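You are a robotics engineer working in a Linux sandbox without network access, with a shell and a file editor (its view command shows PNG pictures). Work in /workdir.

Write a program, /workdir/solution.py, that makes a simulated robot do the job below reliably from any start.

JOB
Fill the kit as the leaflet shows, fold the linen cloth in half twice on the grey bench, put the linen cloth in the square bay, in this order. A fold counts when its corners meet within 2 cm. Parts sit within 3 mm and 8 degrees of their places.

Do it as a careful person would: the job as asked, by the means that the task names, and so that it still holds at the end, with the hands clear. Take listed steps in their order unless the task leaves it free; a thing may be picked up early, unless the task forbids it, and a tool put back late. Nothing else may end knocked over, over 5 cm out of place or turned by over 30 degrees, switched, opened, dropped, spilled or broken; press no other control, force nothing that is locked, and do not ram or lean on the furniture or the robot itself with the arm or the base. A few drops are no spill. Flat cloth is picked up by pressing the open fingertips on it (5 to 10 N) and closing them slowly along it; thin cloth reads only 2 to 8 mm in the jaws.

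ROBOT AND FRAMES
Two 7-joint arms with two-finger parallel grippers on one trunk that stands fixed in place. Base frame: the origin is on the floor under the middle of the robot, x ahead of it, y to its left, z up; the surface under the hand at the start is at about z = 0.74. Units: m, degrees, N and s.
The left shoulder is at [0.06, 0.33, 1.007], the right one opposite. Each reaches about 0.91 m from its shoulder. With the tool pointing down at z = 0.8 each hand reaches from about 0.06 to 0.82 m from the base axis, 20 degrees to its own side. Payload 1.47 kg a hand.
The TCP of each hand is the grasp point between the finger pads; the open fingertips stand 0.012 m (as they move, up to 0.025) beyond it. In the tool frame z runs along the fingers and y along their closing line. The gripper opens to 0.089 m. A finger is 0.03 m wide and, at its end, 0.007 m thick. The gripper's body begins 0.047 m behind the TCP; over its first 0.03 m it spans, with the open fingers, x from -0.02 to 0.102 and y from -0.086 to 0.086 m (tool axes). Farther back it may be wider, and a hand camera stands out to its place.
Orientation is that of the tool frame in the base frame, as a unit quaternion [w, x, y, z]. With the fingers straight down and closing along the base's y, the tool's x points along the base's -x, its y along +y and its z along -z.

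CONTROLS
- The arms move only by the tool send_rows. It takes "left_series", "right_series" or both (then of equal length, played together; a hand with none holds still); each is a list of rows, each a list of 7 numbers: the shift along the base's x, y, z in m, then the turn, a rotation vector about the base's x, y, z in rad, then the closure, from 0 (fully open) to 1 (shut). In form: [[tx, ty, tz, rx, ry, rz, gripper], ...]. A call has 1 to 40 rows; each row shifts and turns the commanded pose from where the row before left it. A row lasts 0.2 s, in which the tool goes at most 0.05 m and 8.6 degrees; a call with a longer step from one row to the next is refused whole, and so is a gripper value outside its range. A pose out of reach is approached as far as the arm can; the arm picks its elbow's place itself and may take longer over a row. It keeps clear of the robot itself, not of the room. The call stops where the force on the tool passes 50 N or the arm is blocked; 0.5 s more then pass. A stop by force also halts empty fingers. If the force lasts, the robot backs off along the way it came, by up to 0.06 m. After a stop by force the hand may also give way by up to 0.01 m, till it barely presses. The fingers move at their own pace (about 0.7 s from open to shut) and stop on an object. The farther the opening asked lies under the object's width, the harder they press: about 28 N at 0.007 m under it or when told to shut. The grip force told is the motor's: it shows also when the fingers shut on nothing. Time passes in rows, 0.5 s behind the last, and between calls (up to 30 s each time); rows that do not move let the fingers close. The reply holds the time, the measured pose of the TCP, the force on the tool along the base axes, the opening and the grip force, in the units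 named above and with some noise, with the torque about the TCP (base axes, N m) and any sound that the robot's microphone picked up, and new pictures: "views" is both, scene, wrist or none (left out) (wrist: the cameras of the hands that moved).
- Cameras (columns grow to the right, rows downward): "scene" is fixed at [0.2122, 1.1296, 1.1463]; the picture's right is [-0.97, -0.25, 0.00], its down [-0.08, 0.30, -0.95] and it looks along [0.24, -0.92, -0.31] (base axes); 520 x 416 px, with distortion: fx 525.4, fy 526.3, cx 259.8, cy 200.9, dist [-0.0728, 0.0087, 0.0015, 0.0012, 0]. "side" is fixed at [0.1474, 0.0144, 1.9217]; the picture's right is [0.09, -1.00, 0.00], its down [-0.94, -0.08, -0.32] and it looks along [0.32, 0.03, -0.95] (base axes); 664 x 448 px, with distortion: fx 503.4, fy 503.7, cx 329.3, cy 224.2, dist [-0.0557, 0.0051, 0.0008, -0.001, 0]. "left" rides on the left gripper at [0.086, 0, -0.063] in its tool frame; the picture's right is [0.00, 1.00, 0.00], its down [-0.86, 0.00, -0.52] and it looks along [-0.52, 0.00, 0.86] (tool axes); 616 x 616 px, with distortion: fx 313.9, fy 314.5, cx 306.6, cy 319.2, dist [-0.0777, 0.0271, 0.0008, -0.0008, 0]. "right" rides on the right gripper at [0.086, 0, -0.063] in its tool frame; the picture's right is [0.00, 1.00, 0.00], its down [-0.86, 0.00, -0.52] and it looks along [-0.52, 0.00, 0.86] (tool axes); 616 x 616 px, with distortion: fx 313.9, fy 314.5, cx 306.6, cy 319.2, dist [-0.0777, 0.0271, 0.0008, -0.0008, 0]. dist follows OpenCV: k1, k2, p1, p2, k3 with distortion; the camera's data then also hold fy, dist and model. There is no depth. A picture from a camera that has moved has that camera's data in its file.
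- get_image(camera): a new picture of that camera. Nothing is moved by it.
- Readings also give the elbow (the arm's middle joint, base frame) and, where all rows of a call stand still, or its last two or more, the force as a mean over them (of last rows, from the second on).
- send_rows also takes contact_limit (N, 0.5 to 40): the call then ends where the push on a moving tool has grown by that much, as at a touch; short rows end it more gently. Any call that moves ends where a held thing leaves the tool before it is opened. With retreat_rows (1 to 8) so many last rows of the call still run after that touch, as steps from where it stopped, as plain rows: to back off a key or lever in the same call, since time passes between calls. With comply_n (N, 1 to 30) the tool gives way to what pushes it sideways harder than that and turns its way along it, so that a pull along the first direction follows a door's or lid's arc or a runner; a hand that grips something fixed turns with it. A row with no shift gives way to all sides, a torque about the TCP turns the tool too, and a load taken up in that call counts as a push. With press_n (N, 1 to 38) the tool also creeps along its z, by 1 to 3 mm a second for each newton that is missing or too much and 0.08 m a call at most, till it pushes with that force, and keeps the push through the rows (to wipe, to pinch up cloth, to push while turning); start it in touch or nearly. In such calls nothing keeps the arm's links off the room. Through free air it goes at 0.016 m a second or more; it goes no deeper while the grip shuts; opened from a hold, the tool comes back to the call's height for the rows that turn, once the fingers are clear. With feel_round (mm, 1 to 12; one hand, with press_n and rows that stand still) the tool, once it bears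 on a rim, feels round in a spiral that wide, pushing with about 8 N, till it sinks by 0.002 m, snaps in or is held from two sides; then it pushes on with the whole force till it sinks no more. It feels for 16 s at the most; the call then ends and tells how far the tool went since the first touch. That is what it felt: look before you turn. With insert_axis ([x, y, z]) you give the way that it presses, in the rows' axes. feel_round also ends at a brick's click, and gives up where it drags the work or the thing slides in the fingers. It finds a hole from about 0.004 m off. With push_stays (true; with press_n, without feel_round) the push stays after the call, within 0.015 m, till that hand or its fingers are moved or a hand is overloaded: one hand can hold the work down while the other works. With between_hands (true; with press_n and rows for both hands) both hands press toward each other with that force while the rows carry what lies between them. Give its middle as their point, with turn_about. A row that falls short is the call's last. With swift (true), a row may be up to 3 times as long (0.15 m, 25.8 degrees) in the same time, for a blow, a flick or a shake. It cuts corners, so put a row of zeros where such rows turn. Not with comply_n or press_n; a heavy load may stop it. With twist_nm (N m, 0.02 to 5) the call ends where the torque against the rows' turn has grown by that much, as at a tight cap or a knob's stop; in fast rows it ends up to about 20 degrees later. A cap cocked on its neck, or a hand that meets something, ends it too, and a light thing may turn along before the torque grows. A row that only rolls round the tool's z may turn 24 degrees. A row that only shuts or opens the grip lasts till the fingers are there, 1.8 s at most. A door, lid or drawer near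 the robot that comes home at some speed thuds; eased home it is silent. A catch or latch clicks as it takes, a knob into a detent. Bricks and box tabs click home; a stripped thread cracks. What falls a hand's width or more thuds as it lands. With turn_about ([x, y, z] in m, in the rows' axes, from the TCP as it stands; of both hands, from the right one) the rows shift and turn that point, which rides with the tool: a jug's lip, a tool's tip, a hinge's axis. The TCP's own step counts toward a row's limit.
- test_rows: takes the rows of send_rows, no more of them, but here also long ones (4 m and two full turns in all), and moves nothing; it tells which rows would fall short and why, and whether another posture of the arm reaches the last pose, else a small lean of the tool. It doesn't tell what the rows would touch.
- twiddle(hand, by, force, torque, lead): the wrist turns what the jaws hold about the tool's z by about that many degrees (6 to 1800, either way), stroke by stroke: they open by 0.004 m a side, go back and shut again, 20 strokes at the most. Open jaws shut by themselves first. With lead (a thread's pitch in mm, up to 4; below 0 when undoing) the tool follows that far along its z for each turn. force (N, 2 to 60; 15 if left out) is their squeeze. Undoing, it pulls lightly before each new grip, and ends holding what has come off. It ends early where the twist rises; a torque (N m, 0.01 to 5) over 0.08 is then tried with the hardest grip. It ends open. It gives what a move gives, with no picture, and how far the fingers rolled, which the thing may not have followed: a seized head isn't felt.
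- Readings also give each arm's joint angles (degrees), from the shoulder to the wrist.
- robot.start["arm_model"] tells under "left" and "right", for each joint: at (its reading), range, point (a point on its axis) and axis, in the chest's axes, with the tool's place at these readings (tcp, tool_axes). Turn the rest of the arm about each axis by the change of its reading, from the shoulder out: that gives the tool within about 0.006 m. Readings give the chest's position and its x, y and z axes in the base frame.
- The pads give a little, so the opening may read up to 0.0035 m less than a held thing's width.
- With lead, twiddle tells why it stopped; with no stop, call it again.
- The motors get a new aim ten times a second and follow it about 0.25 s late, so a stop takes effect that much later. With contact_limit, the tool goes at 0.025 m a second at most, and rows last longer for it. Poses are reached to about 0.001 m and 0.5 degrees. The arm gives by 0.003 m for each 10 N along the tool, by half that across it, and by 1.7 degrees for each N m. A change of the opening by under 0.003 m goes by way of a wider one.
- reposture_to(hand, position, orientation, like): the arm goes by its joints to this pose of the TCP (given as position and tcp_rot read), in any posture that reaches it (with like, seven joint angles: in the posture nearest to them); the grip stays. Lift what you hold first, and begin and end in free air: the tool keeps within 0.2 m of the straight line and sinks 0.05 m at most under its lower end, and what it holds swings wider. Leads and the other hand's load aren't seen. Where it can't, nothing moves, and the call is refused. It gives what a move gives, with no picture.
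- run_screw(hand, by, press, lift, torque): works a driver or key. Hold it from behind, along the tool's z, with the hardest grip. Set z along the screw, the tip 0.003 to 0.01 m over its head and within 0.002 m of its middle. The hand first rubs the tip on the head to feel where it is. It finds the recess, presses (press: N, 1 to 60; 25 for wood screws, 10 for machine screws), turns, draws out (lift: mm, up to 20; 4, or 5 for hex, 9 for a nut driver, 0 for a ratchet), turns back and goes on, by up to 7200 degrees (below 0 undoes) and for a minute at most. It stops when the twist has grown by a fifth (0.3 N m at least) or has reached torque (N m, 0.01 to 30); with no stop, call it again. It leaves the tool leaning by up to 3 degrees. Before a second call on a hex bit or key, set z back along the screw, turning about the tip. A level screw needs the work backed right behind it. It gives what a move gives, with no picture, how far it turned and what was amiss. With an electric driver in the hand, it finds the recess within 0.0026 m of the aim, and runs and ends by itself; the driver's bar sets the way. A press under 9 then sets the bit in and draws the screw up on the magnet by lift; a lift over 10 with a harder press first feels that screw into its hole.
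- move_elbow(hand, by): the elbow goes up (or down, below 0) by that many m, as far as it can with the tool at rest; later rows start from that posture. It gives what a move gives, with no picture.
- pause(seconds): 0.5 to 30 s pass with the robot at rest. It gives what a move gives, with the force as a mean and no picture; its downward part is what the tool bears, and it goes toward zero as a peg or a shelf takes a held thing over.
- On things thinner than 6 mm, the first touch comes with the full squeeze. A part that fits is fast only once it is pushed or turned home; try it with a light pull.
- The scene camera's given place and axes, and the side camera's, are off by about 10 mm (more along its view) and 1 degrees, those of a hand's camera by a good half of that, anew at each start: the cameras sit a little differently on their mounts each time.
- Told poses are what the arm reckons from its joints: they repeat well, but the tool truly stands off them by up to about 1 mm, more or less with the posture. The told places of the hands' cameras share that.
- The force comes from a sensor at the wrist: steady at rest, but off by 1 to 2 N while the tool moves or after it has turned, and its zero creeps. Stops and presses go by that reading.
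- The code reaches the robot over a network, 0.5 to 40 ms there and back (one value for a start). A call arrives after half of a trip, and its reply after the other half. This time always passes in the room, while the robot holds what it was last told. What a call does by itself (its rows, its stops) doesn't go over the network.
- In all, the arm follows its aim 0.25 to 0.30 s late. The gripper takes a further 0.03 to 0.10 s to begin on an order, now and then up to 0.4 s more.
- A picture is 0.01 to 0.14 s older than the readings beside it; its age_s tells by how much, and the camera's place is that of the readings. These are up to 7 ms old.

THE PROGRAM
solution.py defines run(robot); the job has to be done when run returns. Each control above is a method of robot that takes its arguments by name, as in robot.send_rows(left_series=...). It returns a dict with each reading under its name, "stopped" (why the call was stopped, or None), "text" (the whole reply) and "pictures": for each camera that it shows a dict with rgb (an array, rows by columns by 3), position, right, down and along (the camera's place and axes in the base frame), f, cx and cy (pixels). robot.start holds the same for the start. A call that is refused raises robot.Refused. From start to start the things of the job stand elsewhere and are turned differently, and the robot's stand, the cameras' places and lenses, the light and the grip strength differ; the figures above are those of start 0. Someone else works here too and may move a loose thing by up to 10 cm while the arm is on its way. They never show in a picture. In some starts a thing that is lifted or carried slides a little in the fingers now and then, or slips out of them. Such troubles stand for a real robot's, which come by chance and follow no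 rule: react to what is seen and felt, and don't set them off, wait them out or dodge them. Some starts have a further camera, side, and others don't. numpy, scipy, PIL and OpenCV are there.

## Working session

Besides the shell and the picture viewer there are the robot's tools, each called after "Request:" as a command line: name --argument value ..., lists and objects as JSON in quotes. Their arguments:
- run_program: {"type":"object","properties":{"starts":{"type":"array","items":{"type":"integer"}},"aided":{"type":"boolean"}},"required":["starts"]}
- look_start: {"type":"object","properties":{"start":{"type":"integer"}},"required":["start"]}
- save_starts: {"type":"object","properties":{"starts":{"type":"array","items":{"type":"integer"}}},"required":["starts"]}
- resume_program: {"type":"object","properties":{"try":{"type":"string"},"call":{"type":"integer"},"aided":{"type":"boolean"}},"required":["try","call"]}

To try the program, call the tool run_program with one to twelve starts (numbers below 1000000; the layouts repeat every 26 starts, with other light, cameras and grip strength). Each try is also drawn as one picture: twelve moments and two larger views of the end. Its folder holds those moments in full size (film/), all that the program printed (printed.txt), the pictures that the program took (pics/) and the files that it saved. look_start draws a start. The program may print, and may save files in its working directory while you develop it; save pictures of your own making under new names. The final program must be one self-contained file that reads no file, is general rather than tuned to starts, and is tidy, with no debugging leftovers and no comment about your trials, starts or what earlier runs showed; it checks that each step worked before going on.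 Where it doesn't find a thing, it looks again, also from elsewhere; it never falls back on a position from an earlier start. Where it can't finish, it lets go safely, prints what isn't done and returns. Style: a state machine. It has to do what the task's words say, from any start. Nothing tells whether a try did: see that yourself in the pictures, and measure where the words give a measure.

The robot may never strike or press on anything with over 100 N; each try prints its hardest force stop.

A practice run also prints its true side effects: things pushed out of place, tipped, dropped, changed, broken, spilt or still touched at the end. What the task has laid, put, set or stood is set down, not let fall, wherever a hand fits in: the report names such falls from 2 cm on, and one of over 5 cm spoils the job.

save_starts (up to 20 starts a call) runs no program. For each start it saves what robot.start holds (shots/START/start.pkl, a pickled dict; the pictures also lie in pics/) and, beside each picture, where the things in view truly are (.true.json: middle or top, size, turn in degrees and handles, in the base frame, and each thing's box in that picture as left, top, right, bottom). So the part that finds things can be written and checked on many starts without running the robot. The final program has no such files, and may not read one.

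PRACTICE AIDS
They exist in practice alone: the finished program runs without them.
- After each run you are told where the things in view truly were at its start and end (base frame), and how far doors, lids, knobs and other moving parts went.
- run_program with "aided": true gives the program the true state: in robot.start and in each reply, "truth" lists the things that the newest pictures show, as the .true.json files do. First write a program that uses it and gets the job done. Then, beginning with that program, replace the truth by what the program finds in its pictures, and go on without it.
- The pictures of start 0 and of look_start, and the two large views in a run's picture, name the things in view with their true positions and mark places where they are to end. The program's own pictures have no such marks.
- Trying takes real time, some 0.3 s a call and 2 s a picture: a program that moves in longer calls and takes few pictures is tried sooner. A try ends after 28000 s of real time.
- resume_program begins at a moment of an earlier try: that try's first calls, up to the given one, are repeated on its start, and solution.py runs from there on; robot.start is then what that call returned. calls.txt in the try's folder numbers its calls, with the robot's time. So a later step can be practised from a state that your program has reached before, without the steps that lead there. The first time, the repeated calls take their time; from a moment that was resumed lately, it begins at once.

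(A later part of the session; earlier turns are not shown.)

```bash
cd /workdir; cat src/i_folder.py src/z_job.py
```

```text
# --------------------------------------------------------------------------
# Handling the cloth
# --------------------------------------------------------------------------

HOLD_OPENING = 0.001
PINCH_FORCE = 7.0
EDGE_INSET = 0.012
HOVER = 0.08
LOOK_Z = 1.06
FREE_Z = 0.92
TRUNK_FRONT = 0.2
LEFT_STANDBY = (0.36, 0.2)
ATTITUDES = np.array(list(itertools.product((0, 180), range(-60, 61, 15), (0, 15, 30, 42, -15))))
CLOTH_AREAS = ((0.05, -0.38), (0.2, -0.3), (0.2, -0.5), (-0.05, -0.5), (-0.05, -0.28))
DOWNWARD = [0.0, 0.0, -1.0]

# Places to lay the cloth: how far from the bench's front and from the board, and what speaks against them.
BENCH_PLACES = ((0.022, 0.025, 0.0), (0.07, 0.025, 0.5), (0.12, 0.025, 1.0), (0.008, 0.01, 2.0))
STRIP_PLACES = ((0.07, 0.015, 0.0), (0.1, 0.015, 0.3), (0.125, 0.015, 0.6), (0.05, 0.008, 1.5))

# The strip is propped on the rim of the bay, so that a finger can get under its end.
OVERHANG = 0.011
PROP_RISE = vec(0.0, -0.012, 0.038)

# Paths of the lower pad's edge at a bite: how far it has gone in, its height, the fingers' tilt, their opening.
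RIM_BITE = ((-0.028, -0.0085, 45, 0.034), (-0.004, -0.0085, 45, 0.034), (-0.004, 0.0, 45, 0.03), (0.004, 0.009, 45, 0.005),
            (0.005, 0.01, 45, 0.0))
CREASE_BITE = ((-0.007, 0.0006, 7, 0.085), (0.004, 0.0006, 7, 0.074), (0.007, 0.007, 20, 0.07), (0.011, 0.013, 45, 0.045),
               (0.011, 0.013, 45, 0.025), (0.011, 0.013, 45, 0.008), (0.012, 0.006, 45, 0.008), (0.012, 0.006, 45, 0.0))

# The path of the crease into the bay: how far it is short of its end, its height over the floor, the fingers' tilt.
BAY_PATH = ((0.14, 0.033, 30), (0.05, 0.028, 15), (0.0, 0.012, 10))
BAY_END = (0.0, BAY_MIDDLE[1] + 0.056, FLOOR_Z)


def parked(hand, kit):
    """Where a hand waits out of the other's way."""
    place = vec(0.36, 0.5) if hand.side == "left" else kit.at(-0.03, -0.42, 0.0)[:2]
    return Way(vec(place, LOOK_Z), tool_frame(-180.0))


def holds_cloth(hand):
    return hand.closure > 0.98 and max(0.0006, 0.0003 + FULL_OPENING * (1.0 - hand.closure)) < hand.opening < 0.02


def nip_offset(frame):
    """From the TCP to the lowest edge of the shut fingertips."""
    return frame @ vec(-0.015 * np.clip(frame[2, 0] / 0.17, -1.0, 1.0), 0.0, TIP_BEYOND_TCP)


def slanted(hand, point, inward, tilt):
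    """The frame in which the fingers close along inward, and point that way by the tilt."""
    upright = min((tool_frame(bearing(inward) + side) for side in (90.0, -90.0)), key=lambda frame: abs(hand.roll(point, frame)))
    return turn(np.cross(inward, UP), tilt) @ upright


def nip_way(point, frame, **options):
    return Way(point - nip_offset(frame), frame, **options)


@dataclass
class Pinch:
    """Where a hand takes the cloth, and the way in which the ridge between its pads should run."""
    hand: Hand
    point: np.ndarray
    ridge: float
    opening: float
    flap: float = 0.0  # length of the cloth that it takes up ahead of the nip
    slack: float = 0.0  # by how much the ridge may run askew
    shift: object = 0.0  # how far the hand goes along the bench from there


@dataclass
class Course:
    """A way to draw hanging cloth out flat: the nips' path, with the fingers' tilt toward the trailing cloth."""
    path: np.ndarray
    tilts: np.ndarray
    back: np.ndarray
    ridge: float
    middle: np.ndarray
    opening: float
    cost: float = 0.0
    left_aside: object = 0.0  # how far the left nip keeps off the path


@dataclass(eq=False)
class Stance:
    """An attitude of a hand (its flip, how far it stands askew, its lean), and its waypoints at a row of places."""
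    hand: Hand
    attitude: np.ndarray
    ways: list
    cost: float

    def way(self, index, lift=0.0, **options):
        return Way(self.ways[index].position + lift * UP, self.ways[index].frame, **options)

    @cached_property
    def skeletons(self):
        return np.array([self.hand.skeleton(way.position, way.frame) for way in (self.ways[0], self.ways[-1])])


@dataclass
class Plan:
    """For each pinch, the hand's stance at it and along the course."""
    cost: float
    pinches: list = None
    course: Course = None
    takes: list = None
    carries: list = None


def crowding(stances):
    """What speaks against the arms standing so at one time."""
    gap = min((norm(one.skeletons[:, None] - other.skeletons[:, :, None]).min()
               for one, other in itertools.combinations(stances, 2)), default=1.0)
    return np.inf if gap < 0.12 else 3.0 * ramp(gap, 0.18, 0.12)


def trailing_path(length, run):
    """The path by which cloth that hangs this long is laid and dragged taut."""
    shares = np.array([1.0, 0.75, 0.5, 0.25, 0.1])
    return [(run + 0.02, length + 0.04, 40.0), *zip(run * shares, length * shares ** 0.8, 40.0 * shares)]


def combing_path(length, run):
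    """Likewise for cloth that is lowered in front of the bench and drawn in over its edge."""
    return [(run, length + 0.06, 25.0), (run, 0.05, 25.0), (0.05, 0.025, 5.0)]


class Planner:
    """Finds how the hands can stand at the cloth and carry it."""

    def __init__(self, scene):
        self.scene, self.kit, self.obstacles = scene, scene.kit, scene.obstacles()

    def has_room(self, stance, opening):
        gaps = np.array([self.scene.gaps(way.position, way.frame, opening, self.obstacles) for way in stance.ways])
        return np.all(gaps > (0.008, -0.003))

    def allows(self, hand, way):
        opening = FULL_OPENING * (1.0 - way.closure)
        gaps = np.array(self.scene.gaps(way.position, way.frame, opening, self.obstacles))
        return hand.can_take(way.position, way.frame, 0.005) and np.all(gaps > (0.008, -0.002))

    def are_apart(self, stances, opening):
        """Whether grippers that stand so keep clear of each other."""
        return all(self.scene.gaps(one.position, one.frame, opening, gripper_points(other.position, other.frame, opening))[0] > 0.015
                   for one, other in itertools.permutations([stance.ways[0] for stance in stances], 2))

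    def course(self, end, yaw, side, path, opening, depth, cost=0.0):
        """A course in the kit's frame; seen from the left hand toward the right one, the cloth trails left (1) or right (-1)."""
        path, back = np.array(path, float), side * heading(yaw + self.kit.yaw)
        end = self.kit.to_base(end)
        return Course(end + path[:, :2] @ np.array([back, UP]), path[:, 2], back, yaw + self.kit.yaw - 90.0,
                      end + depth / 2 * back, opening, cost)

    def courses(self, depth, width, pinch, best_side=0, yaws=(0, 12, 24, 36), places=BENCH_PLACES):
        """Ways to lay cloth of this size on the bench, each with a last stroke over the pinched flap."""
        length, finish = depth - pinch.flap, [(0.015, 0.01, 0.0), (0.0, 0.003, 0.0), (-pinch.opening, 0.0, 0.0)]
        for yaw, (ahead, aside, awkward), side in itertools.product(yaws, places, (1, -1)):
            half = abs(turn(UP, yaw)) @ vec(depth, width, 0.0) / 2
            middle = vec(BENCH_FRONT + ahead + half[0], BOARD_Y[0] - aside - half[1], BENCH_Z)
            end = middle + (pinch.flap - depth / 2) * side * heading(yaw)
            starts = [(trailing_path(length, length + trail), 0.5 + (0.15 - trail) / 0.04) for trail in (0.15, 0.11, 0.07)]
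            if side < 0:
                to_edge = (2 * half[0] + ahead + 0.03) / heading(yaw)[0] - pinch.flap
                starts = [(combing_path(length, to_edge), 0.0), *starts[1:]]
            for start, cost in starts:
                cost += yaw / 24.0 + awkward + 4.0 * (side == -best_side)
                course = self.course(end, yaw, side, start + finish, pinch.opening, length - pinch.flap, cost)
                if course.path[:, 0].min() - abs(course.back[1]) * width / 2 > TRUNK_FRONT:
                    yield course

    def folding_courses(self, pinch, span, best_side):
        """Ways to lay the halves on each other on the bench, and then again with their left end on the rim."""
        for course in self.courses(CLOTH_SIDE / 2, CLOTH_SIDE, pinch, best_side, (0,), STRIP_PLACES):
            left_nip = self.kit.from_base(course.middle)[1] + span / 2 + PROP_RISE[1]
            shift = (BAY_Y[0] + OVERHANG - EDGE_INSET - left_nip) * heading(self.kit.yaw + 90.0)
            propped = np.arange(2 * len(course.path) - 1) >= len(course.path) - 1
            yield replace(course, path=np.vstack([course.path[:-1], course.path + shift]), middle=course.middle + shift,
                          tilts=vec(course.tilts[:-1], course.tilts), left_aside=np.outer(propped, PROP_RISE))

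    def stances(self, pinch, points, ridge, tilts):
        """The stances in which a hand reaches all the points, tilted as given, with its ridge running this way."""
        hand = pinch.hand
        for attitude in ATTITUDES[abs(ATTITUDES[:, 1]) <= pinch.slack]:
            flip, askew, lean = attitude
            frames = tilts @ tool_frame(ridge + flip + askew, lean)
            ways = [nip_way(point, frame) for point, frame in zip(points, frames)]
            margin = min(hand.reach_margin(way.position, way.frame) for way in ways)
            if margin > 0.008 and all(hand.can_take(way.position, way.frame) for way in ways):
                yield Stance(hand, attitude, ways, (askew / 40.0) ** 2 + (lean / 40.0) ** 2 + ramp(margin, 0.03, 0.0))

    def takes(self, pinches):
        """The best ways for the hands to stand at their pinches at one time with their costs, a few for each way to face."""
        options = [[stance for stance in self.stances(pinch, (pinch.point, pinch.point + HOVER * UP, pinch.point + pinch.shift),
                                                      pinch.ridge, [np.eye(3)] * 3)
                    if self.has_room(stance, pinch.opening)] for pinch in pinches]
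        pairings = [(sum(stance.cost for stance in stances) + crowding(stances), stances) for stances in itertools.product(*options)]
        chosen, counts = [], Counter()
        for cost, stances in sorted(pairings, key=lambda pairing: pairing[0]):
            flips = tuple(stance.attitude[0] for stance in stances)
            if cost < np.inf and counts[flips] < 15 and self.are_apart(stances, pinches[0].opening):
                counts[flips] += 1
                chosen.append((cost, stances))
        return chosen

    def plan(self, pinches, span, courses):
        """The best way to lay the cloth by pinches that are held this far apart."""
        def strain(take, carry):
            flipped, askew, lean = carry.attitude - take.attitude
            return np.inf if flipped else carry.cost + (askew / 25.0) ** 2 + (lean / 20.0) ** 2

        @lru_cache(maxsize=None)
        def best_carry(take, carries, opening):
            for carry in sorted(carries, key=lambda carry: strain(take, carry)):
                rolls = [take.hand.roll(stance.ways[0].position, stance.ways[0].frame) for stance in (take, carry)]
                if strain(take, carry) < best.cost and abs(rolls[1] - rolls[0]) < 170.0 and has_room(carry, opening):
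                    return strain(take, carry), carry
            return np.inf, None

        choices, best, has_room = self.takes(pinches), Plan(np.inf), lru_cache(maxsize=None)(self.has_room)
        for course in sorted(courses, key=lambda course: course.cost):
            if not choices or course.cost + choices[0][0] > best.cost:
                break
            tilts = np.array([turn(np.cross(course.back, UP), tilt) for tilt in course.tilts])
            half = span / 2 * heading(course.ridge)
            options = [tuple(self.stances(pinch, path, course.ridge, tilts))
                       for pinch, path in zip(pinches, (course.path - half + course.left_aside, course.path + half))]
            for cost, takes in choices:
                costs, carries = zip(*(best_carry(*pair, course.opening) for pair in zip(takes, options)))
                cost += course.cost + sum(costs)
                if cost < best.cost and crowding(carries) < np.inf and self.are_apart(carries, course.opening):
                    best = Plan(cost, pinches, course, takes, carries)
        return best


class Folder:
    """The steps by which the hands open, fold and carry the cloth."""

    def __init__(self, rig, scene):
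        self.rig, self.kit, self.planner = rig, scene.kit, Planner(scene)
        self.cloth, self.areas = None, itertools.cycle(CLOTH_AREAS)
        self.last_seen = self.kit.at(*next(self.areas), BENCH_Z)
        self.back, self.doubted = heading(0.0), False

    # ---- Moves

    def hands_at_work(self):
        left, right = self.rig.left, self.rig.right
        return [left, right] if self.kit.from_base(left.position)[1] < KIT_Y[1] else [right]

    def rise(self, hand, closure=None):
        hand.move(Way(vec(hand.position[:2], max(hand.position[2], FREE_Z)), closure=closure))

    def approach(self, pinches, stances):
        """Bring the fingers over their pinches; the left arm, which may reach under the right one, is never the higher."""
        for pinch, stance in zip(pinches[::-1], stances[::-1]):
            hand = pinch.hand
            self.rise(hand, closure_for(pinch.opening))
            high = hand.within_reach(stance.way(0, FREE_Z - stance.ways[0].position[2]), 0.008)
            if hand is self.rig.right:
                hand.travel(high)
            else:
                hand.travel(Way(vec(LEFT_STANDBY, LOOK_Z), tool_frame(-200.0)))
                hand.move(high)
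        self.rig.together({stance.hand: [stance.way(0, HOVER)] for stance in stances})

    def withdraw_left(self):
        left, right = self.rig.left, self.rig.right
        if left in self.hands_at_work():
            homeward = 0.04 * heading(bearing(left.shoulder - left.position))
            with suppress(Trouble):
                self.rig.together({left: [Way(left.position + 0.04 * UP + homeward)], right: [Way(right.position + 0.06 * UP)]})
            left.travel(Way(vec(LEFT_STANDBY, LOOK_Z), tool_frame(-200.0)))
        if norm(left.position - parked(left, self.kit).position) > 0.02:
            left.move(parked(left, self.kit))

    def check_unmoved(self, hand, point):
        """Raise if the cloth no longer lies as it did; a second doubt in a row is put down to the camera's slant."""
        try:
            moved = self.cloth.map.has_moved(ClothMap.of_bench(hand.look(), self.kit), point)
        except Trouble:
            moved = True
        self.doubted = moved and not self.doubted
        if self.doubted:
            raise Trouble("the cloth has moved")

    def check_held(self, *hands):
        if not all(holds_cloth(hand) for hand in hands):
            raise Trouble("the cloth is not in the fingers")

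    def pinch(self, plan):
        """Press the open fingertips on the cloth and close them slowly along it."""
        if plan.course is None:
            raise Trouble("the hands cannot get at the cloth")
        last = plan.pinches[-1]
        self.approach(plan.pinches, plan.takes)
< truncated lines 299-454 >
...ge], corner.edges[1 - edge]
        return Pinch(hand, self.on_surface(corner.tip + 0.017 * along + 0.014 * across), bearing(sign * along), 0.035, 0.03, 45.0)

    def neighbour_corners(self):
        """Pinches at the two corners that most likely end one edge, or None."""
        def joining_edge(corner, other):
            if corner.striped:
                return int(not other.striped)
            return int(np.argmax(corner.edges @ (other.tip - corner.tip)))

        best, least = None, 0.12
        for pair in itertools.combinations(self.cloth.corners[:6], 2):
            merit = np.prod([corner.score if corner.striped else 0.55 * corner.score ** 3 for corner in pair])
            if merit > least and 0.09 < norm(pair[0].tip - pair[1].tip) < CLOTH_SIDE + 0.015:
                best, least = sorted(pair, key=lambda corner: norm(corner.tip - self.rig.left.shoulder)), merit
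        return best and [self.corner_pinch(self.rig.left, best[0], joining_edge(*best), 1),
                         self.corner_pinch(self.rig.right, best[1], joining_edge(*best[::-1]), -1)]

    def plan_opening(self, pinches):
        return self.planner.plan(pinches, 0.23, self.planner.courses(CLOTH_SIDE, CLOTH_SIDE, pinches[0]))

    def draw_near(self, pinch):
        """Slide the corner of a pinch toward the left hand."""
        corner = min(self.cloth.corners, key=lambda corner: norm(corner.tip - pinch.point))
        point = corner.tip + 0.035 * corner.inward
        toward = self.kit.at(BENCH_FRONT + 0.06, BOARD_Y[0] - 0.06, BENCH_Z) - vec(point[:2], BENCH_Z)
        self.slide([(self.rig.right, point, min(0.06, norm(toward)) * unit(toward))])

    def drape(self, point, ridge):
        """Lift the cloth by one point and draw it out lengthwise, so that other corners come to lie free."""
        pinch = Pinch(self.rig.right, self.on_surface(point), ridge, 0.035, 0.03, 60.0)
        courses = list(self.planner.courses(1.38 * CLOTH_SIDE, CLOTH_SIDE, pinch))
        self.lay(min((self.planner.plan([replace(pinch, ridge=ridge + flip)], 0.0, courses) for flip in (0.0, 180.0)),
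                     key=lambda plan: plan.cost))

    def drape_by_corner(self):
        """Drape the cloth by a clear-cut corner that lies far from its middle or, if it lies slim, far from its long axis."""
        cloth, box = self.cloth, self.box
        weights = np.array([box.back * (box.depth < 2.2 * box.width), box.across * (box.width < 2.2 * box.depth)])
        corner = max(cloth.corners, key=lambda corner: corner.score * norm(weights @ (corner.tip - box.middle)) ** 2, default=None)
        if corner is None:
            self.drape(cloth.map.middle, 0.0)
        else:
            self.drape(corner.tip + 0.022 * corner.inward, bearing(corner.inward) + 90.0)

    # ---- Folding

    def square(self):
        """Laid cloth is askew; stretch its shorter diagonal, by a little more since it springs back."""
        corners = self.cloth.map.quadrangle(self.box)
        short, long = sorted((corners[0::2], corners[1::2]), key=lambda ends: norm(ends[0] - ends[1]))
        skew = (norm(long[0] - long[1]) - norm(short[0] - short[1])) / np.sqrt(2.0)
        if skew < 0.007:
            return
        stretch = min(0.04, skew + 0.007)
        left, right = sorted(short, key=lambda corner: norm(corner - self.rig.left.shoulder))
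        self.slide([(hand, corner - 0.05 * outward, stretch / 2 * outward) for hand, corner, outward in
                    ((self.rig.left, left, unit(left - right)), (self.rig.right, right, unit(right - left)))])

    def fold_once(self):
        """Lift the open cloth by its middle line and lay it with the half that trailed on top."""
        box, points = self.box, []
        for end in (-1.0, 1.0):
            local = (self.cloth.map.outline - box.at(0.0, end)) @ np.array([box.back, end * box.across]).T
            back = np.median(local[(local[:, 0] > 0.05) & (abs(local[:, 1] + 0.03) < 0.015), 0]) - CLOTH_SIDE / 2
            across = np.median(local[(abs(local[:, 0] - back) < 0.02) & (local[:, 1] > -0.05), 1]) - EDGE_INSET
            points.append(box.at(0.0, end) + back * box.back + across * end * box.across)
        left, right = sorted(points, key=lambda point: norm(point - self.rig.left.shoulder))
        pinches = [Pinch(hand, point, bearing(right - left), 0.04, 0.02) for hand, point in ((self.rig.left, left), (self.rig.right, right))]
        side = int(np.sign(np.cross(right - left, box.back)[2]))
        span = norm(right - left)
        plan = self.planner.plan(pinches, span, self.planner.folding_courses(pinches[0], span, side))
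        self.pinch(plan)
        self.draw(plan, 0, len(plan.course.path) // 2)
        self.draw(plan, len(plan.course.path) // 2)
        self.release(plan)

    def fold_twice(self):
        """Take the strip by the end that overhangs, and turn that over onto the other end like a page."""
        hand, box, near = self.rig.right, self.box, self.overhang()
        far, along = self.cloth.map.stripe(box.middle, box.across * -np.sign(box.across[1]), 0.2)
        if far is None:
            raise Trouble("the stripe does not show")
        overhang = self.kit.from_base(near)[1] - BAY_Y[0]
        self.bite(vec((near + overhang * along)[:2], RIM_Z), along, RIM_BITE)
        nip, hinge = hand.position + nip_offset(hand.frame), far - (CLOTH_SIDE / 2 - 0.002) * along
        radius, first_tilt = CLOTH_SIDE / 2 - overhang, angle_between(hand.frame[:, 2], -UP)
        first_angle, ways = angle_between(nip - hinge, -along), []

        def on_arc(angle):
            return hinge + radius * (0.94 * heading(angle)[1] * UP - heading(angle)[0] * along)

        for angle in (40.0, 65.0, 90.0, 115.0, 140.0, 165.0, 180.0):
            share = (angle - first_angle) / (180.0 - first_angle)
            point = on_arc(angle) + (1.0 - share) ** 2 * (nip - on_arc(first_angle)) + 0.012 * share ** 2 * UP
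            ways.append(nip_way(point, slanted(hand, near, along, first_tilt * (1.0 - share) - 20.0 * share), step=0.01))
        self.back, self.last_seen = along, (hinge + far) / 2
        hand.move(*ways, Way(rows=2))
        self.check_held(hand)
        self.slip_off(0.04)

    def stow(self):
        """Lift the second crease off the bench, take it, and draw the cloth into the bay by it."""
        hand, box = self.rig.right, self.box
        local = (self.cloth.map.outline - box.middle) @ np.array([box.back, box.across]).T
        crease = box.middle + np.median(local[(local[:, 0] < 0.0) & (abs(local[:, 1]) < 0.015), 0]) * box.back
        self.bite(crease, box.back, CREASE_BITE)
        if not 0.0022 < hand.opening < 0.007:
            raise Trouble("the fingers do not hold the four layers flat")
        back, end = heading(self.kit.yaw - 90.0), self.kit.at(*BAY_END)
        ways = [nip_way(end + short * back + height * UP, slanted(hand, crease, back, tilt), step=0.01) for short, height, tilt in BAY_PATH]
        hand.move(Way(hand.position + 0.044 * UP - 0.025 * box.back, step=0.005), *ways)
        self.check_held(hand)
        self.slip_off(0.02)

# --------------------------------------------------------------------------
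# The job
# --------------------------------------------------------------------------

# For each hand: places (x, y, yaw) from which to look for the kit, and views (y on the kit, yaw) to calibrate by.
OVERLOOKS = {"left": ((0.42, 0.2, -200.0), (0.40, 0.05, -230.0), (0.45, 0.3, -160.0)),
             "right": ((0.45, 0.05, -150.0), (0.42, 0.15, -130.0), (0.45, -0.05, -170.0))}
CALIBRATION_LOOKS = {"left": ((0.15, -110.0), (0.02, -190.0), (0.16, -200.0), (0.09, -290.0)),
                     "right": ((0.09, -50.0), (0.09, -130.0), (0.09, -210.0))}


class State(Enum):
    SIGHT_RIGHT = auto()
    SIGHT_LEFT = auto()
    NEXT_PART = auto()
    SEARCH_PARTS = auto()
    INSPECT_PART = auto()
    PICK_PART = auto()
    PUT_PART = auto()
    RECOVER_PART = auto()
    CHECK_KIT = auto()
    FIND_CLOTH = auto()
    OPEN_CLOTH = auto()
    DRAPE_CLOTH = auto()
    SQUARE_CLOTH = auto()
    FOLD_ONCE = auto()
    FOLD_TWICE = auto()
    STOW_CLOTH = auto()
    CHECK_BAY = auto()
    RECOVER_CLOTH = auto()
    GIVE_UP = auto()
    END = auto()


# For each state: how often it may be entered (for each part), and what follows trouble in it.
RULES = {
    State.SIGHT_RIGHT: (6, State.SIGHT_RIGHT),
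    State.SIGHT_LEFT: (6, State.SIGHT_LEFT),
    State.NEXT_PART: (99, State.RECOVER_PART),
    State.SEARCH_PARTS: (14, State.RECOVER_PART),
    State.INSPECT_PART: (12, State.RECOVER_PART),
    State.PICK_PART: (10, State.RECOVER_PART),
    State.PUT_PART: (10, State.RECOVER_PART),
    State.RECOVER_PART: (20, State.RECOVER_PART),
    State.CHECK_KIT: (8, State.RECOVER_PART),
    State.FIND_CLOTH: (60, State.FIND_CLOTH),
    State.OPEN_CLOTH: (30, State.RECOVER_CLOTH),
    State.DRAPE_CLOTH: (15, State.RECOVER_CLOTH),
    State.SQUARE_CLOTH: (10, State.RECOVER_CLOTH),
    State.FOLD_ONCE: (10, State.RECOVER_CLOTH),
    State.FOLD_TWICE: (8, State.RECOVER_CLOTH),
    State.STOW_CLOTH: (6, State.RECOVER_CLOTH),
    State.CHECK_BAY: (10, State.RECOVER_CLOTH),
    State.RECOVER_CLOTH: (25, State.RECOVER_CLOTH),
    State.GIVE_UP: (1, State.END),
}


class Job:
    """The state machine: each state is the method of its name and returns the next state."""

    def __init__(self, robot):
        self.rig = Rig(robot)
        self.filler = self.folder = self.part = None
        self.squared = self.folded = self.stowed = False
        self.nudges = 0
        self.visits, self.state = Counter(), State.SIGHT_RIGHT

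    def run(self):
        while self.state is not State.END:
            self.visits[self.state, self.part] += 1
            if self.visit > RULES[self.state][0]:
                self.state = State.GIVE_UP
            try:
                self.state = getattr(self, self.state.name.lower())()
            except Trouble as trouble:
                print(f"{self.state.name}: {trouble}")
                self.state = RULES[self.state][1]

    @property
    def visit(self):
        return self.visits[self.state, self.part]

    def sight(self, hand):
        """Find the kit with a hand's camera, and calibrate that on the empty pockets."""
        x, y, yaw = OVERLOOKS[hand.side][(self.visit - 1) % 3]
        hand.travel(Way(vec(x, y, LOOK_Z), tool_frame(yaw, 12.0)))
        views = [hand.look()]
        score, kit, _ = match_pockets(views[0], LEAFLET, (x, y), 0.3)
        if score < 0.55:
            raise Trouble("the kit does not show")
        for y, yaw in CALIBRATION_LOOKS[hand.side]:
            hand.move(hand.within_reach(viewpoint(kit.at(0.0, y, RIM_Z), 0.25, yaw, 25.0)))
            views.append(hand.look())
        kit, hand.mount_error = calibrate(views, kit.at(0.0, 0.09, 0.0))
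        hand.colour_cast = colour_cast(views, kit)
        return kit

    def sight_right(self):
        self.rig.left.travel(parked(self.rig.left, None))
        kit = self.sight(self.rig.right)
        self.rig.right.travel(parked(self.rig.right, kit))
        return State.SIGHT_LEFT

    def sight_left(self):
        self.filler = Filler(self.rig.left, Scene(self.rig, self.sight(self.rig.left)))
        return State.NEXT_PART

    def next_part(self):
        placements = self.filler.scene.placements
        self.part = next((part for part in LEAFLET if part not in self.filler.seated), None)
        if self.part is None:
            return State.CHECK_KIT
        placement = placements.get(self.part)
        if placement is None or (len(placements) < len(LEAFLET) and self.visits[State.SEARCH_PARTS, self.part] < 3):
            return State.SEARCH_PARTS
        plain = placement.tilt < 1.0 and placement.score > SURE_SCORE and not self.visits[State.PICK_PART, self.part]
        return State.PICK_PART if plain else State.INSPECT_PART

    def search_parts(self):
        self.filler.survey()
        return State.NEXT_PART

    def inspect_part(self):
        self.filler.inspect(self.part)
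        return State.NEXT_PART if self.part in self.filler.seated else State.PICK_PART

    def pick_part(self):
        self.filler.pick(self.part)
        return State.PUT_PART

    def put_part(self):
        self.filler.put()
        return State.NEXT_PART

    def recover_part(self):
        filler = self.filler
        filler.rise()
        if filler.grip and not filler.holds():
            filler.grip, filler.lost_at = None, filler.hand.position
        if not filler.grip:
            return State.NEXT_PART
        if self.visits[State.PUT_PART, self.part] % 2 == 0:
            filler.target = filler.parking(self.part)
        return State.PUT_PART

    def check_kit(self):
        if not self.filler.check_kit():
            return State.NEXT_PART
        self.filler.go(parked(self.rig.left, self.filler.kit))
        self.folder = Folder(self.rig, self.filler.scene)
        return State.END if self.stowed else State.FIND_CLOTH

    def find_cloth(self):
        self.folder.look()
        if self.folded and self.folder.is_folded_twice():
            return State.STOW_CLOTH
        if self.folded:
            self.folded = False
            return State.DRAPE_CLOTH
        if self.folder.is_folded_once():
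            return State.FOLD_TWICE
        if self.folder.is_open():
            return State.FOLD_ONCE if self.squared else State.SQUARE_CLOTH
        self.squared = False
        return State.OPEN_CLOTH

    def open_cloth(self):
        pinches = self.folder.neighbour_corners()
        if pinches is None:
            return State.DRAPE_CLOTH
        plan = self.folder.plan_opening(pinches)
        if plan.course is not None:
            self.folder.lay(plan)
        elif self.nudges < 3:
            self.nudges += 1
            self.folder.draw_near(pinches[0])
        else:
            return State.DRAPE_CLOTH
        return State.FIND_CLOTH

    def drape_cloth(self):
        self.nudges = 0
        self.folder.drape_by_corner()
        return State.FIND_CLOTH

    def square_cloth(self):
        self.squared = True
        self.folder.square()
        return State.FIND_CLOTH

    def fold_once(self):
        self.folder.fold_once()
        return State.FIND_CLOTH

    def fold_twice(self):
        self.folder.fold_twice()
        self.folded = True
        return State.FIND_CLOTH

    def stow_cloth(self):
        self.folder.stow()
        return State.CHECK_BAY

    def check_bay(self):
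        packet = self.folder.look_into_bay()
        self.stowed = self.folder.is_stowed(packet)
        if not self.stowed:
            self.folded = False
            self.folder.drape(packet.middle, 0.0)
            return State.FIND_CLOTH
        self.rig.right.travel(parked(self.rig.right, self.folder.kit))
        return State.CHECK_KIT

    def recover_cloth(self):
        self.folder.let_go()
        return State.FIND_CLOTH

    def give_up(self):
        print("Not done")
        return State.END


def run(robot):
    Job(robot).run()
```

```bash
cd /workdir; sed -n 290,460p src/i_folder.py
```

```text
        if not all(holds_cloth(hand) for hand in hands):
            raise Trouble("the cloth is not in the fingers")

    def pinch(self, plan):
        """Press the open fingertips on the cloth and close them slowly along it."""
        if plan.course is None:
            raise Trouble("the hands cannot get at the cloth")
        last = plan.pinches[-1]
        self.approach(plan.pinches, plan.takes)
        if self.cloth:
            self.check_unmoved(last.hand, last.point)
        downs = {take.hand: take.way(0, 0.005, step=0.015) for take in plan.takes}
        for down in downs.values():
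            down.position += (TIP_BEYOND_TCP - tip_beyond(last.opening)) * down.frame[:, 2]
        self.rig.together({hand: [down] for hand, down in downs.items()})
        closing = [Way(rows=6), Way(closure=closure_for(HOLD_OPENING), rows=int(last.opening / 0.0035)), Way(rows=3)]
        self.rig.together({hand: closing for hand in downs}, press_n=PINCH_FORCE, insert_axis=DOWNWARD)

    def draw(self, plan, first=0, last=-1):
        """Lift what is pinched and draw it out along a part of the course."""
        hands = [carry.hand for carry in plan.carries]
        self.check_held(*hands)
        self.rig.together({carry.hand: [Way(carry.hand.position + HOVER * UP, step=0.015), carry.way(first, step=0.02), Way(rows=5)]
                           for carry in plan.carries})
        self.check_held(*hands)
        self.back, self.last_seen = plan.course.back, plan.course.middle
        self.rig.together({carry.hand: [*(replace(way, step=0.015) for way in carry.ways[first + 1:last]), Way(rows=2)]
                           for carry in plan.carries})

    def release(self, plan):
        """Open the fingers and stroke the pinched ridges down."""
        self.rig.together({carry.hand: [Way(closure=closure_for(plan.course.opening), rows=3), Way(rows=2),
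                                        carry.way(-1, step=0.008), Way(rows=2), carry.way(-1, HOVER, step=0.02)]
                           for carry in plan.carries})
        self.withdraw_left()

    def lay(self, plan):
        self.pinch(plan)
        self.draw(plan)
        self.release(plan)

    def bite(self, edge, inward, path):
        """Work the right hand's lower pad under an edge along a path, tilted as far as there is room, and shut the fingers."""
        hand = self.rig.right
        for most in (45.0, 40.0, 35.0, 30.0):
            ways = []
            for ahead, height, tilt, opening in path:
                frame = slanted(hand, edge, inward, min(tilt, most))
                pad = frame @ vec(0.0, -np.sign(frame[:, 1] @ inward) * opening / 2, tip_beyond(opening))
                ways.append(Way(edge + ahead * inward + height * UP - pad, frame, closure_for(opening), 0.005, 5))
            if all(self.planner.allows(hand, way) for way in ways):
                break
        else:
            raise Trouble("the hand cannot get at the cloth's edge")
        self.rise(hand, ways[0].closure)
        hand.travel(hand.within_reach(Way(ways[0].position + 0.12 * UP, ways[0].frame), 0.008))
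        self.check_unmoved(hand, edge)
        hand.move(Way(ways[0].position + 0.02 * UP, step=0.02), *(move for way in ways for move in (way, Way(rows=2))))
        self.check_held(hand)

    def slip_off(self, opening):
        """Raise the upper of the right hand's slanting fingers, and draw the lower one from under the cloth."""
        hand = self.rig.right
        opened = hand.position + (opening / 2 - 0.003) * np.sign(hand.frame[2, 1]) * hand.frame[:, 1]
        clear = opened - 0.035 * hand.frame[:, 2]
        hand.move(Way(opened, closure=closure_for(opening), rows=6), Way(rows=2), Way(clear, step=0.006), Way(clear + 0.05 * UP, step=0.01))

    def slide(self, strokes):
        """Press shut fingers on the cloth and draw it along; each stroke is a hand, a point and a shift."""
        pinches = [Pinch(hand, self.on_surface(point), bearing(shift) + 90.0, 0.004, slack=60.0, shift=shift)
                   for hand, point, shift in strokes]
        choices = self.planner.takes(pinches)
        if not choices:
            raise Trouble("the hands cannot get at the cloth")
        stances = choices[0][1]
        self.approach(pinches, stances)
        self.rig.together({stance.hand: [stance.way(0, 0.004, step=0.015)] for stance in stances})
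        self.rig.together({hand: [Way(rows=8), Way(hand.position + shift, step=0.003), Way(rows=3)] for hand, _, shift in strokes},
                          press_n=6.0, insert_axis=DOWNWARD)
        self.rig.together({hand: [Way(hand.position + HOVER * UP, step=0.02)] for hand, _, _ in strokes})
        self.withdraw_left()

    def let_go(self):
        """Lower the cloth to the bench if it hangs, open the fingers and lift the hands clear."""
        hands = self.hands_at_work()
        middle = np.mean([hand.position for hand in hands], 0)
        if any(holds_cloth(hand) for hand in hands) and middle[2] > RIM_Z + 0.03:
            self.last_seen = self.on_free_bench(middle, 0.16)
            across = (self.last_seen - middle) * (1, 1, 0)
            for shift in (across, (BENCH_Z + 0.06 - middle[2]) * UP):
                with suppress(Trouble):
                    self.rig.together({hand: [Way(hand.position + shift, step=0.01)] for hand in hands}, contact_limit=8.0)
        self.rig.together({hand: [Way(closure=min(hand.closure, closure_for(0.035)), rows=3), Way(rows=2)] for hand in hands})
        lift = max(0.0, FREE_Z - 0.04 - min(hand.position[2] for hand in hands))
        with suppress(Trouble):
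            self.rig.together({hand: [Way(hand.position + lift * UP, step=0.02)] for hand in hands})
        self.withdraw_left()

    # ---- Looks

    def on_surface(self, point, thickness=0.0):
        return vec(point[:2], self.kit.surface(point) + thickness)

    def on_free_bench(self, point, margin):
        """The nearest place on the bench right of the kit that lies this far from its ends."""
        x, y, _ = self.kit.from_base(point)
        return self.kit.at(np.clip(x, BENCH_FRONT + margin / 2, 0.25), np.clip(y, BENCH_END + margin, BOARD_Y[0] - margin / 2), BENCH_Z)

    def look(self):
        """See the cloth from three sides; where it does not show, the next look goes elsewhere."""
        hand, views, yaws = self.rig.right, [], (-110.0, -180.0, -250.0)
        place, self.last_seen = self.last_seen, self.kit.at(*next(self.areas), BENCH_Z)
        self.rise(hand, 0.0)
        for yaw in yaws if hand.roll(hand.position, hand.frame) > 0 else yaws[::-1]:
            hand.travel(hand.within_reach(viewpoint(self.on_free_bench(place, 0.15), 0.32, yaw, 15.0, 12.0)))
            views.append(hand.look())
        self.cloth = Cloth(views, self.kit)
        self.last_seen = self.cloth.map.middle
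        if norm(self.on_free_bench(self.last_seen, 0.15) - self.on_free_bench(place, 0.15)) > 0.09:
            raise Trouble("the cloth lies at the edge of the pictures")

    @property
    def box(self):
        return self.cloth.map.box(self.back)

    def is_open(self):
        return self.cloth.map.lies_flat(self.box, CLOTH_SIDE, CLOTH_SIDE, 0.03)

    def overhang(self):
        """Where the middle stripe ends over the bay, or None."""
        box, rays = self.box, []
        left, rim = box.across * np.sign(box.across[1]), self.kit.at(0.0, KIT_Y[0] + 0.001, RIM_Z)
        start = vec((box.middle + (rim - box.middle)[1] / left[1] * left)[:2], RIM_Z)
        for view, each in zip(self.cloth.views, self.cloth.maps):
            end, _ = each.stripe(start, left, 0.06)
            if end is not None:
                rays.append((view.place, unit(end - view.place)))
        return meeting_point(rays) if len(rays) > 1 else None

    def is_folded_once(self):
        """Whether the cloth lies as a strip with its end over the bay."""
        if not self.cloth.map.lies_flat(self.box, CLOTH_SIDE / 2, CLOTH_SIDE - 0.04, (0.022, 0.035)):
            return False
        end = self.overhang()
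        return end is not None and 0.004 < self.kit.from_base(end)[1] - BAY_Y[0] < 0.04

    def is_folded_twice(self):
        return self.cloth.map.lies_flat(self.box, CLOTH_SIDE / 2, CLOTH_SIDE / 2, 0.03)

    def look_into_bay(self):
        hand, self.cloth = self.rig.right, None
        self.rise(hand, 0.0)
        hand.travel(hand.within_reach(viewpoint(self.kit.at(*BAY_MIDDLE, FLOOR_Z), 0.25, -150.0, 10.0, 12.0)))
        return ClothMap.of_bay(hand.look(), self.kit)

    def is_stowed(self, packet):
        """Whether the cloth in the bay lies within it and is still folded."""
        places = self.kit.from_base(packet.outline)[:, :2]
        inside = np.all(abs(places - BAY_MIDDLE) < BAY_X[1] + 0.008)
        return inside and packet.lies_flat(packet.box(heading(self.kit.yaw)), CLOTH_SIDE / 2, CLOTH_SIDE / 2, 0.03)

    # ---- Opening

    def corner_pinch(self, hand, corner, edge, sign):
        along, across = corner.edges[edge], corner.edges[1 - edge]
        return Pinch(hand, self.on_surface(corner.tip + 0.017 * along + 0.014 * across), bearing(sign * along), 0.035, 0.03, 45.0)

    def neighbour_corners(self):
        """Pinches at the two corners that most likely end one edge, or None."""
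        def joining_edge(corner, other):
            if corner.striped:
```

```bash
cd /workdir; cat dev/devlib.py; echo -----; cat dev/m0.py; echo -----; cat dev/m1.py; echo -----; cat dev/m2.py; echo -----; cat dev/r15.py; echo ----; cat mk.sh rs st py
```

```text
# ---- development helpers ----
import pickle, time
np.set_printoptions(precision=4, suppress=True, linewidth=200)
TRUTH = {}
_note = Rig.note
def _note2(self, reply):
    for t in reply.get('truth') or []: TRUTH[t['name']] = t
    o = [l for l in reply['text'].split('\n') if not l.startswith(('left_', 'right_', 'chest', 't:', 'taken')) and 'joints allow' not in l and 'as much as was asked' not in l and 'stops so far' not in l and 'it sank and' not in l]
    if o: print('  !', reply.get('t'), o)
    return _note(self, reply)
Rig.note = _note2
LOG = []
_vinit = View.__init__
def _vinit2(self, picture, hand):
    _vinit(self, picture, hand)
    st = hand.rig.state
    if getattr(hand.rig, 'logging', True):
        pic = {k: v for k, v in picture.items() if k != 'rgb'}
        pic['png'] = cv2.imencode('.png', self.rgb)[1]
        LOG.append(dict(pic=pic, side=hand.side, tag=TAG[0], err=hand.mount_error.copy(), truth={t['name']: t for t in st.get('truth') or []},
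                        state={k: v for k, v in st.items() if k not in ('pictures', 'truth', 'text')}))
View.__init__ = _vinit2
TAG = ['']
def dump():
    pickle.dump(LOG, open('log.pkl', 'wb'))
def devrig(robot):
    rig = Rig(robot); rig.note(robot.start); return rig
def tr(name): return np.array(TRUTH[name]['centre'])
def own(tag=None, rig=None):
    c = TRUTH['linen cloth']
    if tag: print(tag, c['own_corners'], c['lies_open'], c['top_z'])
    return np.array(c['own_corners'])
def joints(h): print('  J', h.side, h.rig.state['t'], h.reading('joint angles'), 'elbow', h.reading('elbow'), 'err', np.round(h.measured()[0] - h.position, 4))
import builtins
_lines=[]
def print(*a,**k):
    import io; b=io.StringIO(); builtins.print(*a,file=b,**k); _lines.append(b.getvalue())
    open('dev.txt','w').write(''.join(_lines))
-----
# cloth statistics
def mm(x): return np.round(np.asarray(x)*1000).astype(int).tolist()
def ms(x): return ','.join(map(str,mm(x)))
def spread(C): return norm(C[:,None]-C).max()
def pplan(p,kit):
    d=lambda s:','.join(map(str,s.attitude.tolist())); c=p.course
    return 'none' if c is None else f"c{p.cost:.1f} b{bearing(c.back):.0f} "+' '.join(d(a)+'>'+d(b) for a,b in zip(p.takes,p.carries))
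def wrapm(cls,name,before=None,after=None):
    f=getattr(cls,name)
    def g(self,*a,**k):
        if before: before(self,*a,**k)
        r=f(self,*a,**k)
        if after: after(self,r,*a,**k)
        return r
    setattr(cls,name,g)
def has(): return 'linen cloth' in TRUTH
def peek(h): return View(h.rig.note(h.rig.robot.get_image(camera=h.side))['pictures'][h.side],h)
def stack(back,z=0.741):
    C=own(); D=C-C.mean(0); return f'S{spread(C)*1000:.0f} b {ms(D@back)} s {ms(D@np.cross(back,UP))} z {ms(C[:,2]-z)}'
def _looked(F,r):
    m=F.cloth.map; b=F.box; s=f'  a{m.area/CLOTH_SIDE**2:.2f} {b.depth*1000:.0f}x{b.width*1000:.0f} f{m.area/b.depth/b.width:.2f}'
    if not has(): print(s); return
    C=own()
    if F.is_open():
        Q=m.quadrangle(b); Q=Q[[norm(Q-c).argmin() for c in C]]; sk=lambda C:(norm(C[0]-C[2])-norm(C[1]-C[3]))/2**.5*1000
        print(s,'skew %.0f true %.0f'%(sk(Q),sk(C)),'err',ms(norm(Q-C)))
    elif 0.38<m.area/CLOTH_SIDE**2<0.6 and b.depth<0.17:
        o=np.argsort(C@b.across); P=[sorted(o[:2]),sorted(o[2:])]
        print(s,'STRIP',' '.join(f'{i}{j} al {mm((C[i]-C[j])@b.across)} bk {mm((C[i]-C[j])@b.back)}' for i,j in P),'z',ms(C[:,2]-0.741))
    elif spread(C)<0.08: print(s,'PACKET',stack(b.back))
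    else: print(s,' '.join(f"{'S' if k.striped else 'p'}{k.score*100:.0f}/c{norm(C-k.tip).argmin()}:{norm(C-k.tip).min()*1000:.0f}" for k in F.cloth.corners[:4]))
wrapm(Folder,'look',after=_looked)
def _draw(F,p,first=0,last=-1):
    if not first: print('  ',pplan(p,F.kit),'jaw',' '.join(f'{q.hand.opening*1000:.1f}' for q in p.pinches))
wrapm(Folder,'draw',before=_draw)
def _bit(F,r,edge,inward,path): print(f'   bite {F.rig.right.opening*1000:.1f} at',ms(F.kit.from_base(edge)[:2]),f'dir {bearing(inward):.0f}')
wrapm(Folder,'bite',after=_bit)
def _over(F,r):
    if TAG[0]=='find_cloth': print('   overhang',None if r is None else ms(F.kit.from_base(r)-[0,BAY_Y[0],RIM_Z]))
wrapm(Folder,'overhang',after=_over)
def _st(F,r,packet):
    b=packet.box(heading(F.kit.yaw)); P=F.kit.from_base(packet.outline)[:,:2]-BAY_MIDDLE
    s=f'  bay {r} {b.depth*1000:.0f}x{b.width*1000:.0f} f{packet.area/b.depth/b.width:.2f} {ms(P.min(0))} {ms(P.max(0))}'
    if has(): s+=f" FINAL {stack(heading(-45),FLOOR_Z)} at {ms((F.kit.from_base(own().mean(0))[:2]-BAY_MIDDLE))}"
    print(s)
wrapm(Folder,'is_stowed',after=_st)
QUIET=('next_part','put_part','find_cloth','sight_left','sight_right','check_bay')
def spy(job):
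    for st in State:
        n=st.name.lower()
        if hasattr(job,n):
            def wrapf(f,n):
                def g():
                    TAG[0]=n+(' '+job.part.name if job.part else '')
                    if n not in QUIET: print(round(job.rig.state['t']),TAG[0])
                    return f()
                return g
            setattr(job,n,wrapf(getattr(job,n),n))
def main(robot,prepare=None):
    np.set_printoptions(precision=1)
    job=Job(robot); job.rig.note(robot.start)
    if prepare: prepare(job)
    spy(job)
    try: job.run(); print('END',round(job.rig.state['t']))
    except Exception:
        import traceback; print(traceback.format_exc()[-900:])
    finally: dump()
def cloth_only(job,most=14):
    def sr():
        job.rig.left.travel(parked(job.rig.left,None)); kit=job.sight(job.rig.right); sc=Scene(job.rig,kit)
        print('CAL',repr((kit.middle.round(5).tolist(),round(float(kit.yaw),3),job.rig.right.mount_error.round(5).tolist(),job.rig.right.colour_cast.round(3).tolist())))
        for p in LEAFLET: sc.placements[p]=standing(p,kit.at(*p.pocket,SEAT_Z))
        job.folder=Folder(job.rig,sc); return State.FIND_CLOTH
    job.sight_right=sr; job.check_kit=lambda: State.END
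    RULES[State.FIND_CLOTH]=(most,State.FIND_CLOTH)
-----
def prep(job):
    cloth_only(job,9)
    def cb():
        job.folder.is_stowed(job.folder.look_into_bay()); return State.END
    job.check_bay=cb
def run(robot): main(robot,prep)
-----
def pairs(F,h):
    peek(h); C=F.kit.from_base(own()); o=np.argsort(C[:,1]); P=[sorted(o[:2]),sorted(o[2:])]
    if P[0][0]==0 and P[0][1]==1 or P[1]==[0,1]: P=[(p if p[0]==0 else p[::-1]) for p in P]
    return ' '.join(f'({ms(C[i]-C[j])})' for i,j in P)
def draw2(self,plan,first=0,last=-1):
    hands=[c.hand for c in plan.carries]; self.check_held(*hands)
    self.rig.together({c.hand:[Way(c.hand.position+HOVER*UP,step=0.015),c.way(first,step=0.02),Way(rows=5)] for c in plan.carries})
    self.check_held(*hands); f1=TAG[0].startswith('fold_once')
    if not first: print('  ',pplan(plan,self.kit),'jaw',' '.join(f'{h.opening*1000:.1f}' for h in hands))
    if f1: a=pairs(self,self.rig.right)
    self.back,self.last_seen=plan.course.back,plan.course.middle
    self.rig.together({c.hand:[*(replace(w,step=0.015) for w in c.ways[first+1:last]),Way(rows=2)] for c in plan.carries})
    if f1:
        print('   hang',a,'laid',pairs(self,self.rig.right),'jaw',' '.join(f'{h.opening*1000:.1f}' for h in hands))
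        if first: peek(self.rig.left)
Folder.draw=draw2
def _looked2(F,r):
    b=F.box
    if F.is_open() and has():
        C=own(); Q=F.cloth.map.quadrangle(b); Q=F.kit.from_base(Q[[norm(Q-c).argmin() for c in C]]); e=unit(Q[0]-Q[3]+Q[1]-Q[2]); e*=np.sign(e[1])
        print('   shear03-12',mm((Q[0]+Q[3]-Q[1]-Q[2])/2@e))
wrapm(Folder,'look',after=_looked2)
def prep(job):
    cloth_only(job,8)
    def cb():
        job.folder.is_stowed(job.folder.look_into_bay()); return State.END
    job.check_bay=cb
    for s,n in ((State.FOLD_ONCE,1),(State.FOLD_TWICE,1),(State.STOW_CLOTH,2),(State.OPEN_CLOTH,4),(State.DRAPE_CLOTH,1)): RULES[s]=(n,RULES[s][1])
    for n in ('open_cloth','drape_cloth'):
        def w(f): return lambda: State.END if job.visits[State.FOLD_ONCE,None] else f()
        setattr(job,n,w(getattr(job,n)))
def run(robot): main(robot,prep)
-----
def show(tag,R,back,z=0.741):
    peek(R); print(f'  {tag} {R.opening*1000:.1f} F{R.force[2]:.0f} z{(R.position[2]-BENCH_Z)*1000:.1f}',stack(back,z),'top',mm(TRUTH['linen cloth']['top_z']-0.74))
def arch(F,R,L=50,steps=(40,25,12,1),drop=2.5,force=5,lift=True):
    b=F.box; back=b.back; m=F.cloth.map
    loc=(m.outline-b.middle)@np.array([back,b.across]).T
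    near=(abs(loc[:,1])<0.015)&(loc[:,0]<0); front=b.middle+np.median(loc[near,0])*back
    f0=min([tool_frame(bearing(back)+s) for s in (90,-90)],key=lambda f:abs(R.roll(front,f)))
    def way(z,o,**k):
        t=min(10,np.degrees(np.arcsin(min(1,drop/max(o,1)))))
        fr=turn(np.cross(back,UP),t)@f0; s=np.sign(fr[:,1]@back)
        return Way(front+L/1000*back+z/1000*UP-fr@vec(0,s*max(o,6)/2000,tip_beyond(max(o,6)/1000)),fr,closure_for(o/1000),**k)
    o=L+8
    R.move(Way(R.position+0.05*UP)); R.travel(way(100,o)); R.move(way(20,o,step=0.02),way(4,o,step=0.005)); R.move(Way(rows=8),press_n=force,**DOWN)
    dz=(R.position-way(4,o).position)[2]*1000+4; print('L',L,'pin z',dz)
    for q in steps:
        R.move(way(dz,q,rows=max(3,int((o-q)/3.5))),Way(rows=2)); o=q; show(str(q),R,back)
    p=R.position
    if lift:
        R.move(Way(p+0.05*UP-0.04*back,step=0.005)); show('up',R,back)
        R.move(Way(p+0.005*UP-0.05*back,step=0.005),Way(p+0.005*UP-0.07*back,step=0.005)); show('down',R,back)
    R.move(Way(R.position+0.005*UP-0.03*back,closure=closure_for(0.07),rows=10),Way(R.position+0.06*UP-0.03*back,step=0.01)); show('free',R,back)
@guarded
def run(robot):
    job,F,R=resume(robot); F.back=heading(-90); F.last_seen=F.kit.at(0,-0.35,BENCH_Z); F.look(); arch(F,R,**ARG)
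----
#!/bin/bash
cd /workdir; cat src/*.py dev/devlib.py "$@" > solution.py; python3 -m py_compile solution.py && date
#!/bin/bash
# rs run script [python line] : build for a resume
cd /workdir; grep CAL runs/$1/dev.txt | sed 's/CAL /CAL=/' > /tmp/cal.py; echo "$3" >> /tmp/cal.py; ./mk.sh dev/m0.py dev/r0.py dev/r1.py /tmp/cal.py $2 >/dev/null
#!/bin/bash
# st runprefix : dev.txt of all starts of a run, repeats dropped
cd /workdir; for r in $(ls -d runs/$1* | sort -t t -k3 -n); do echo "== ${r#runs/}"; grep -v -e ^CAL $r/dev.txt | sed "s/, 'hardest press[^']*'//; /^  ! [0-9.]* \['hardest/d; s/ out of reach, approached as far as the arm can//" | awk '{k=$0; gsub(/[0-9.]/,"",k); if (k ~ /ecover|ECOVER|!/ && ++n[k]>2) next; print}' | cut -c1-${W:-170} | ${G:-cat}; done; date
#!/bin/bash
cd /workdir; PYTHONPATH=$PYTHONPATH:/workdir python3 "$@"
```

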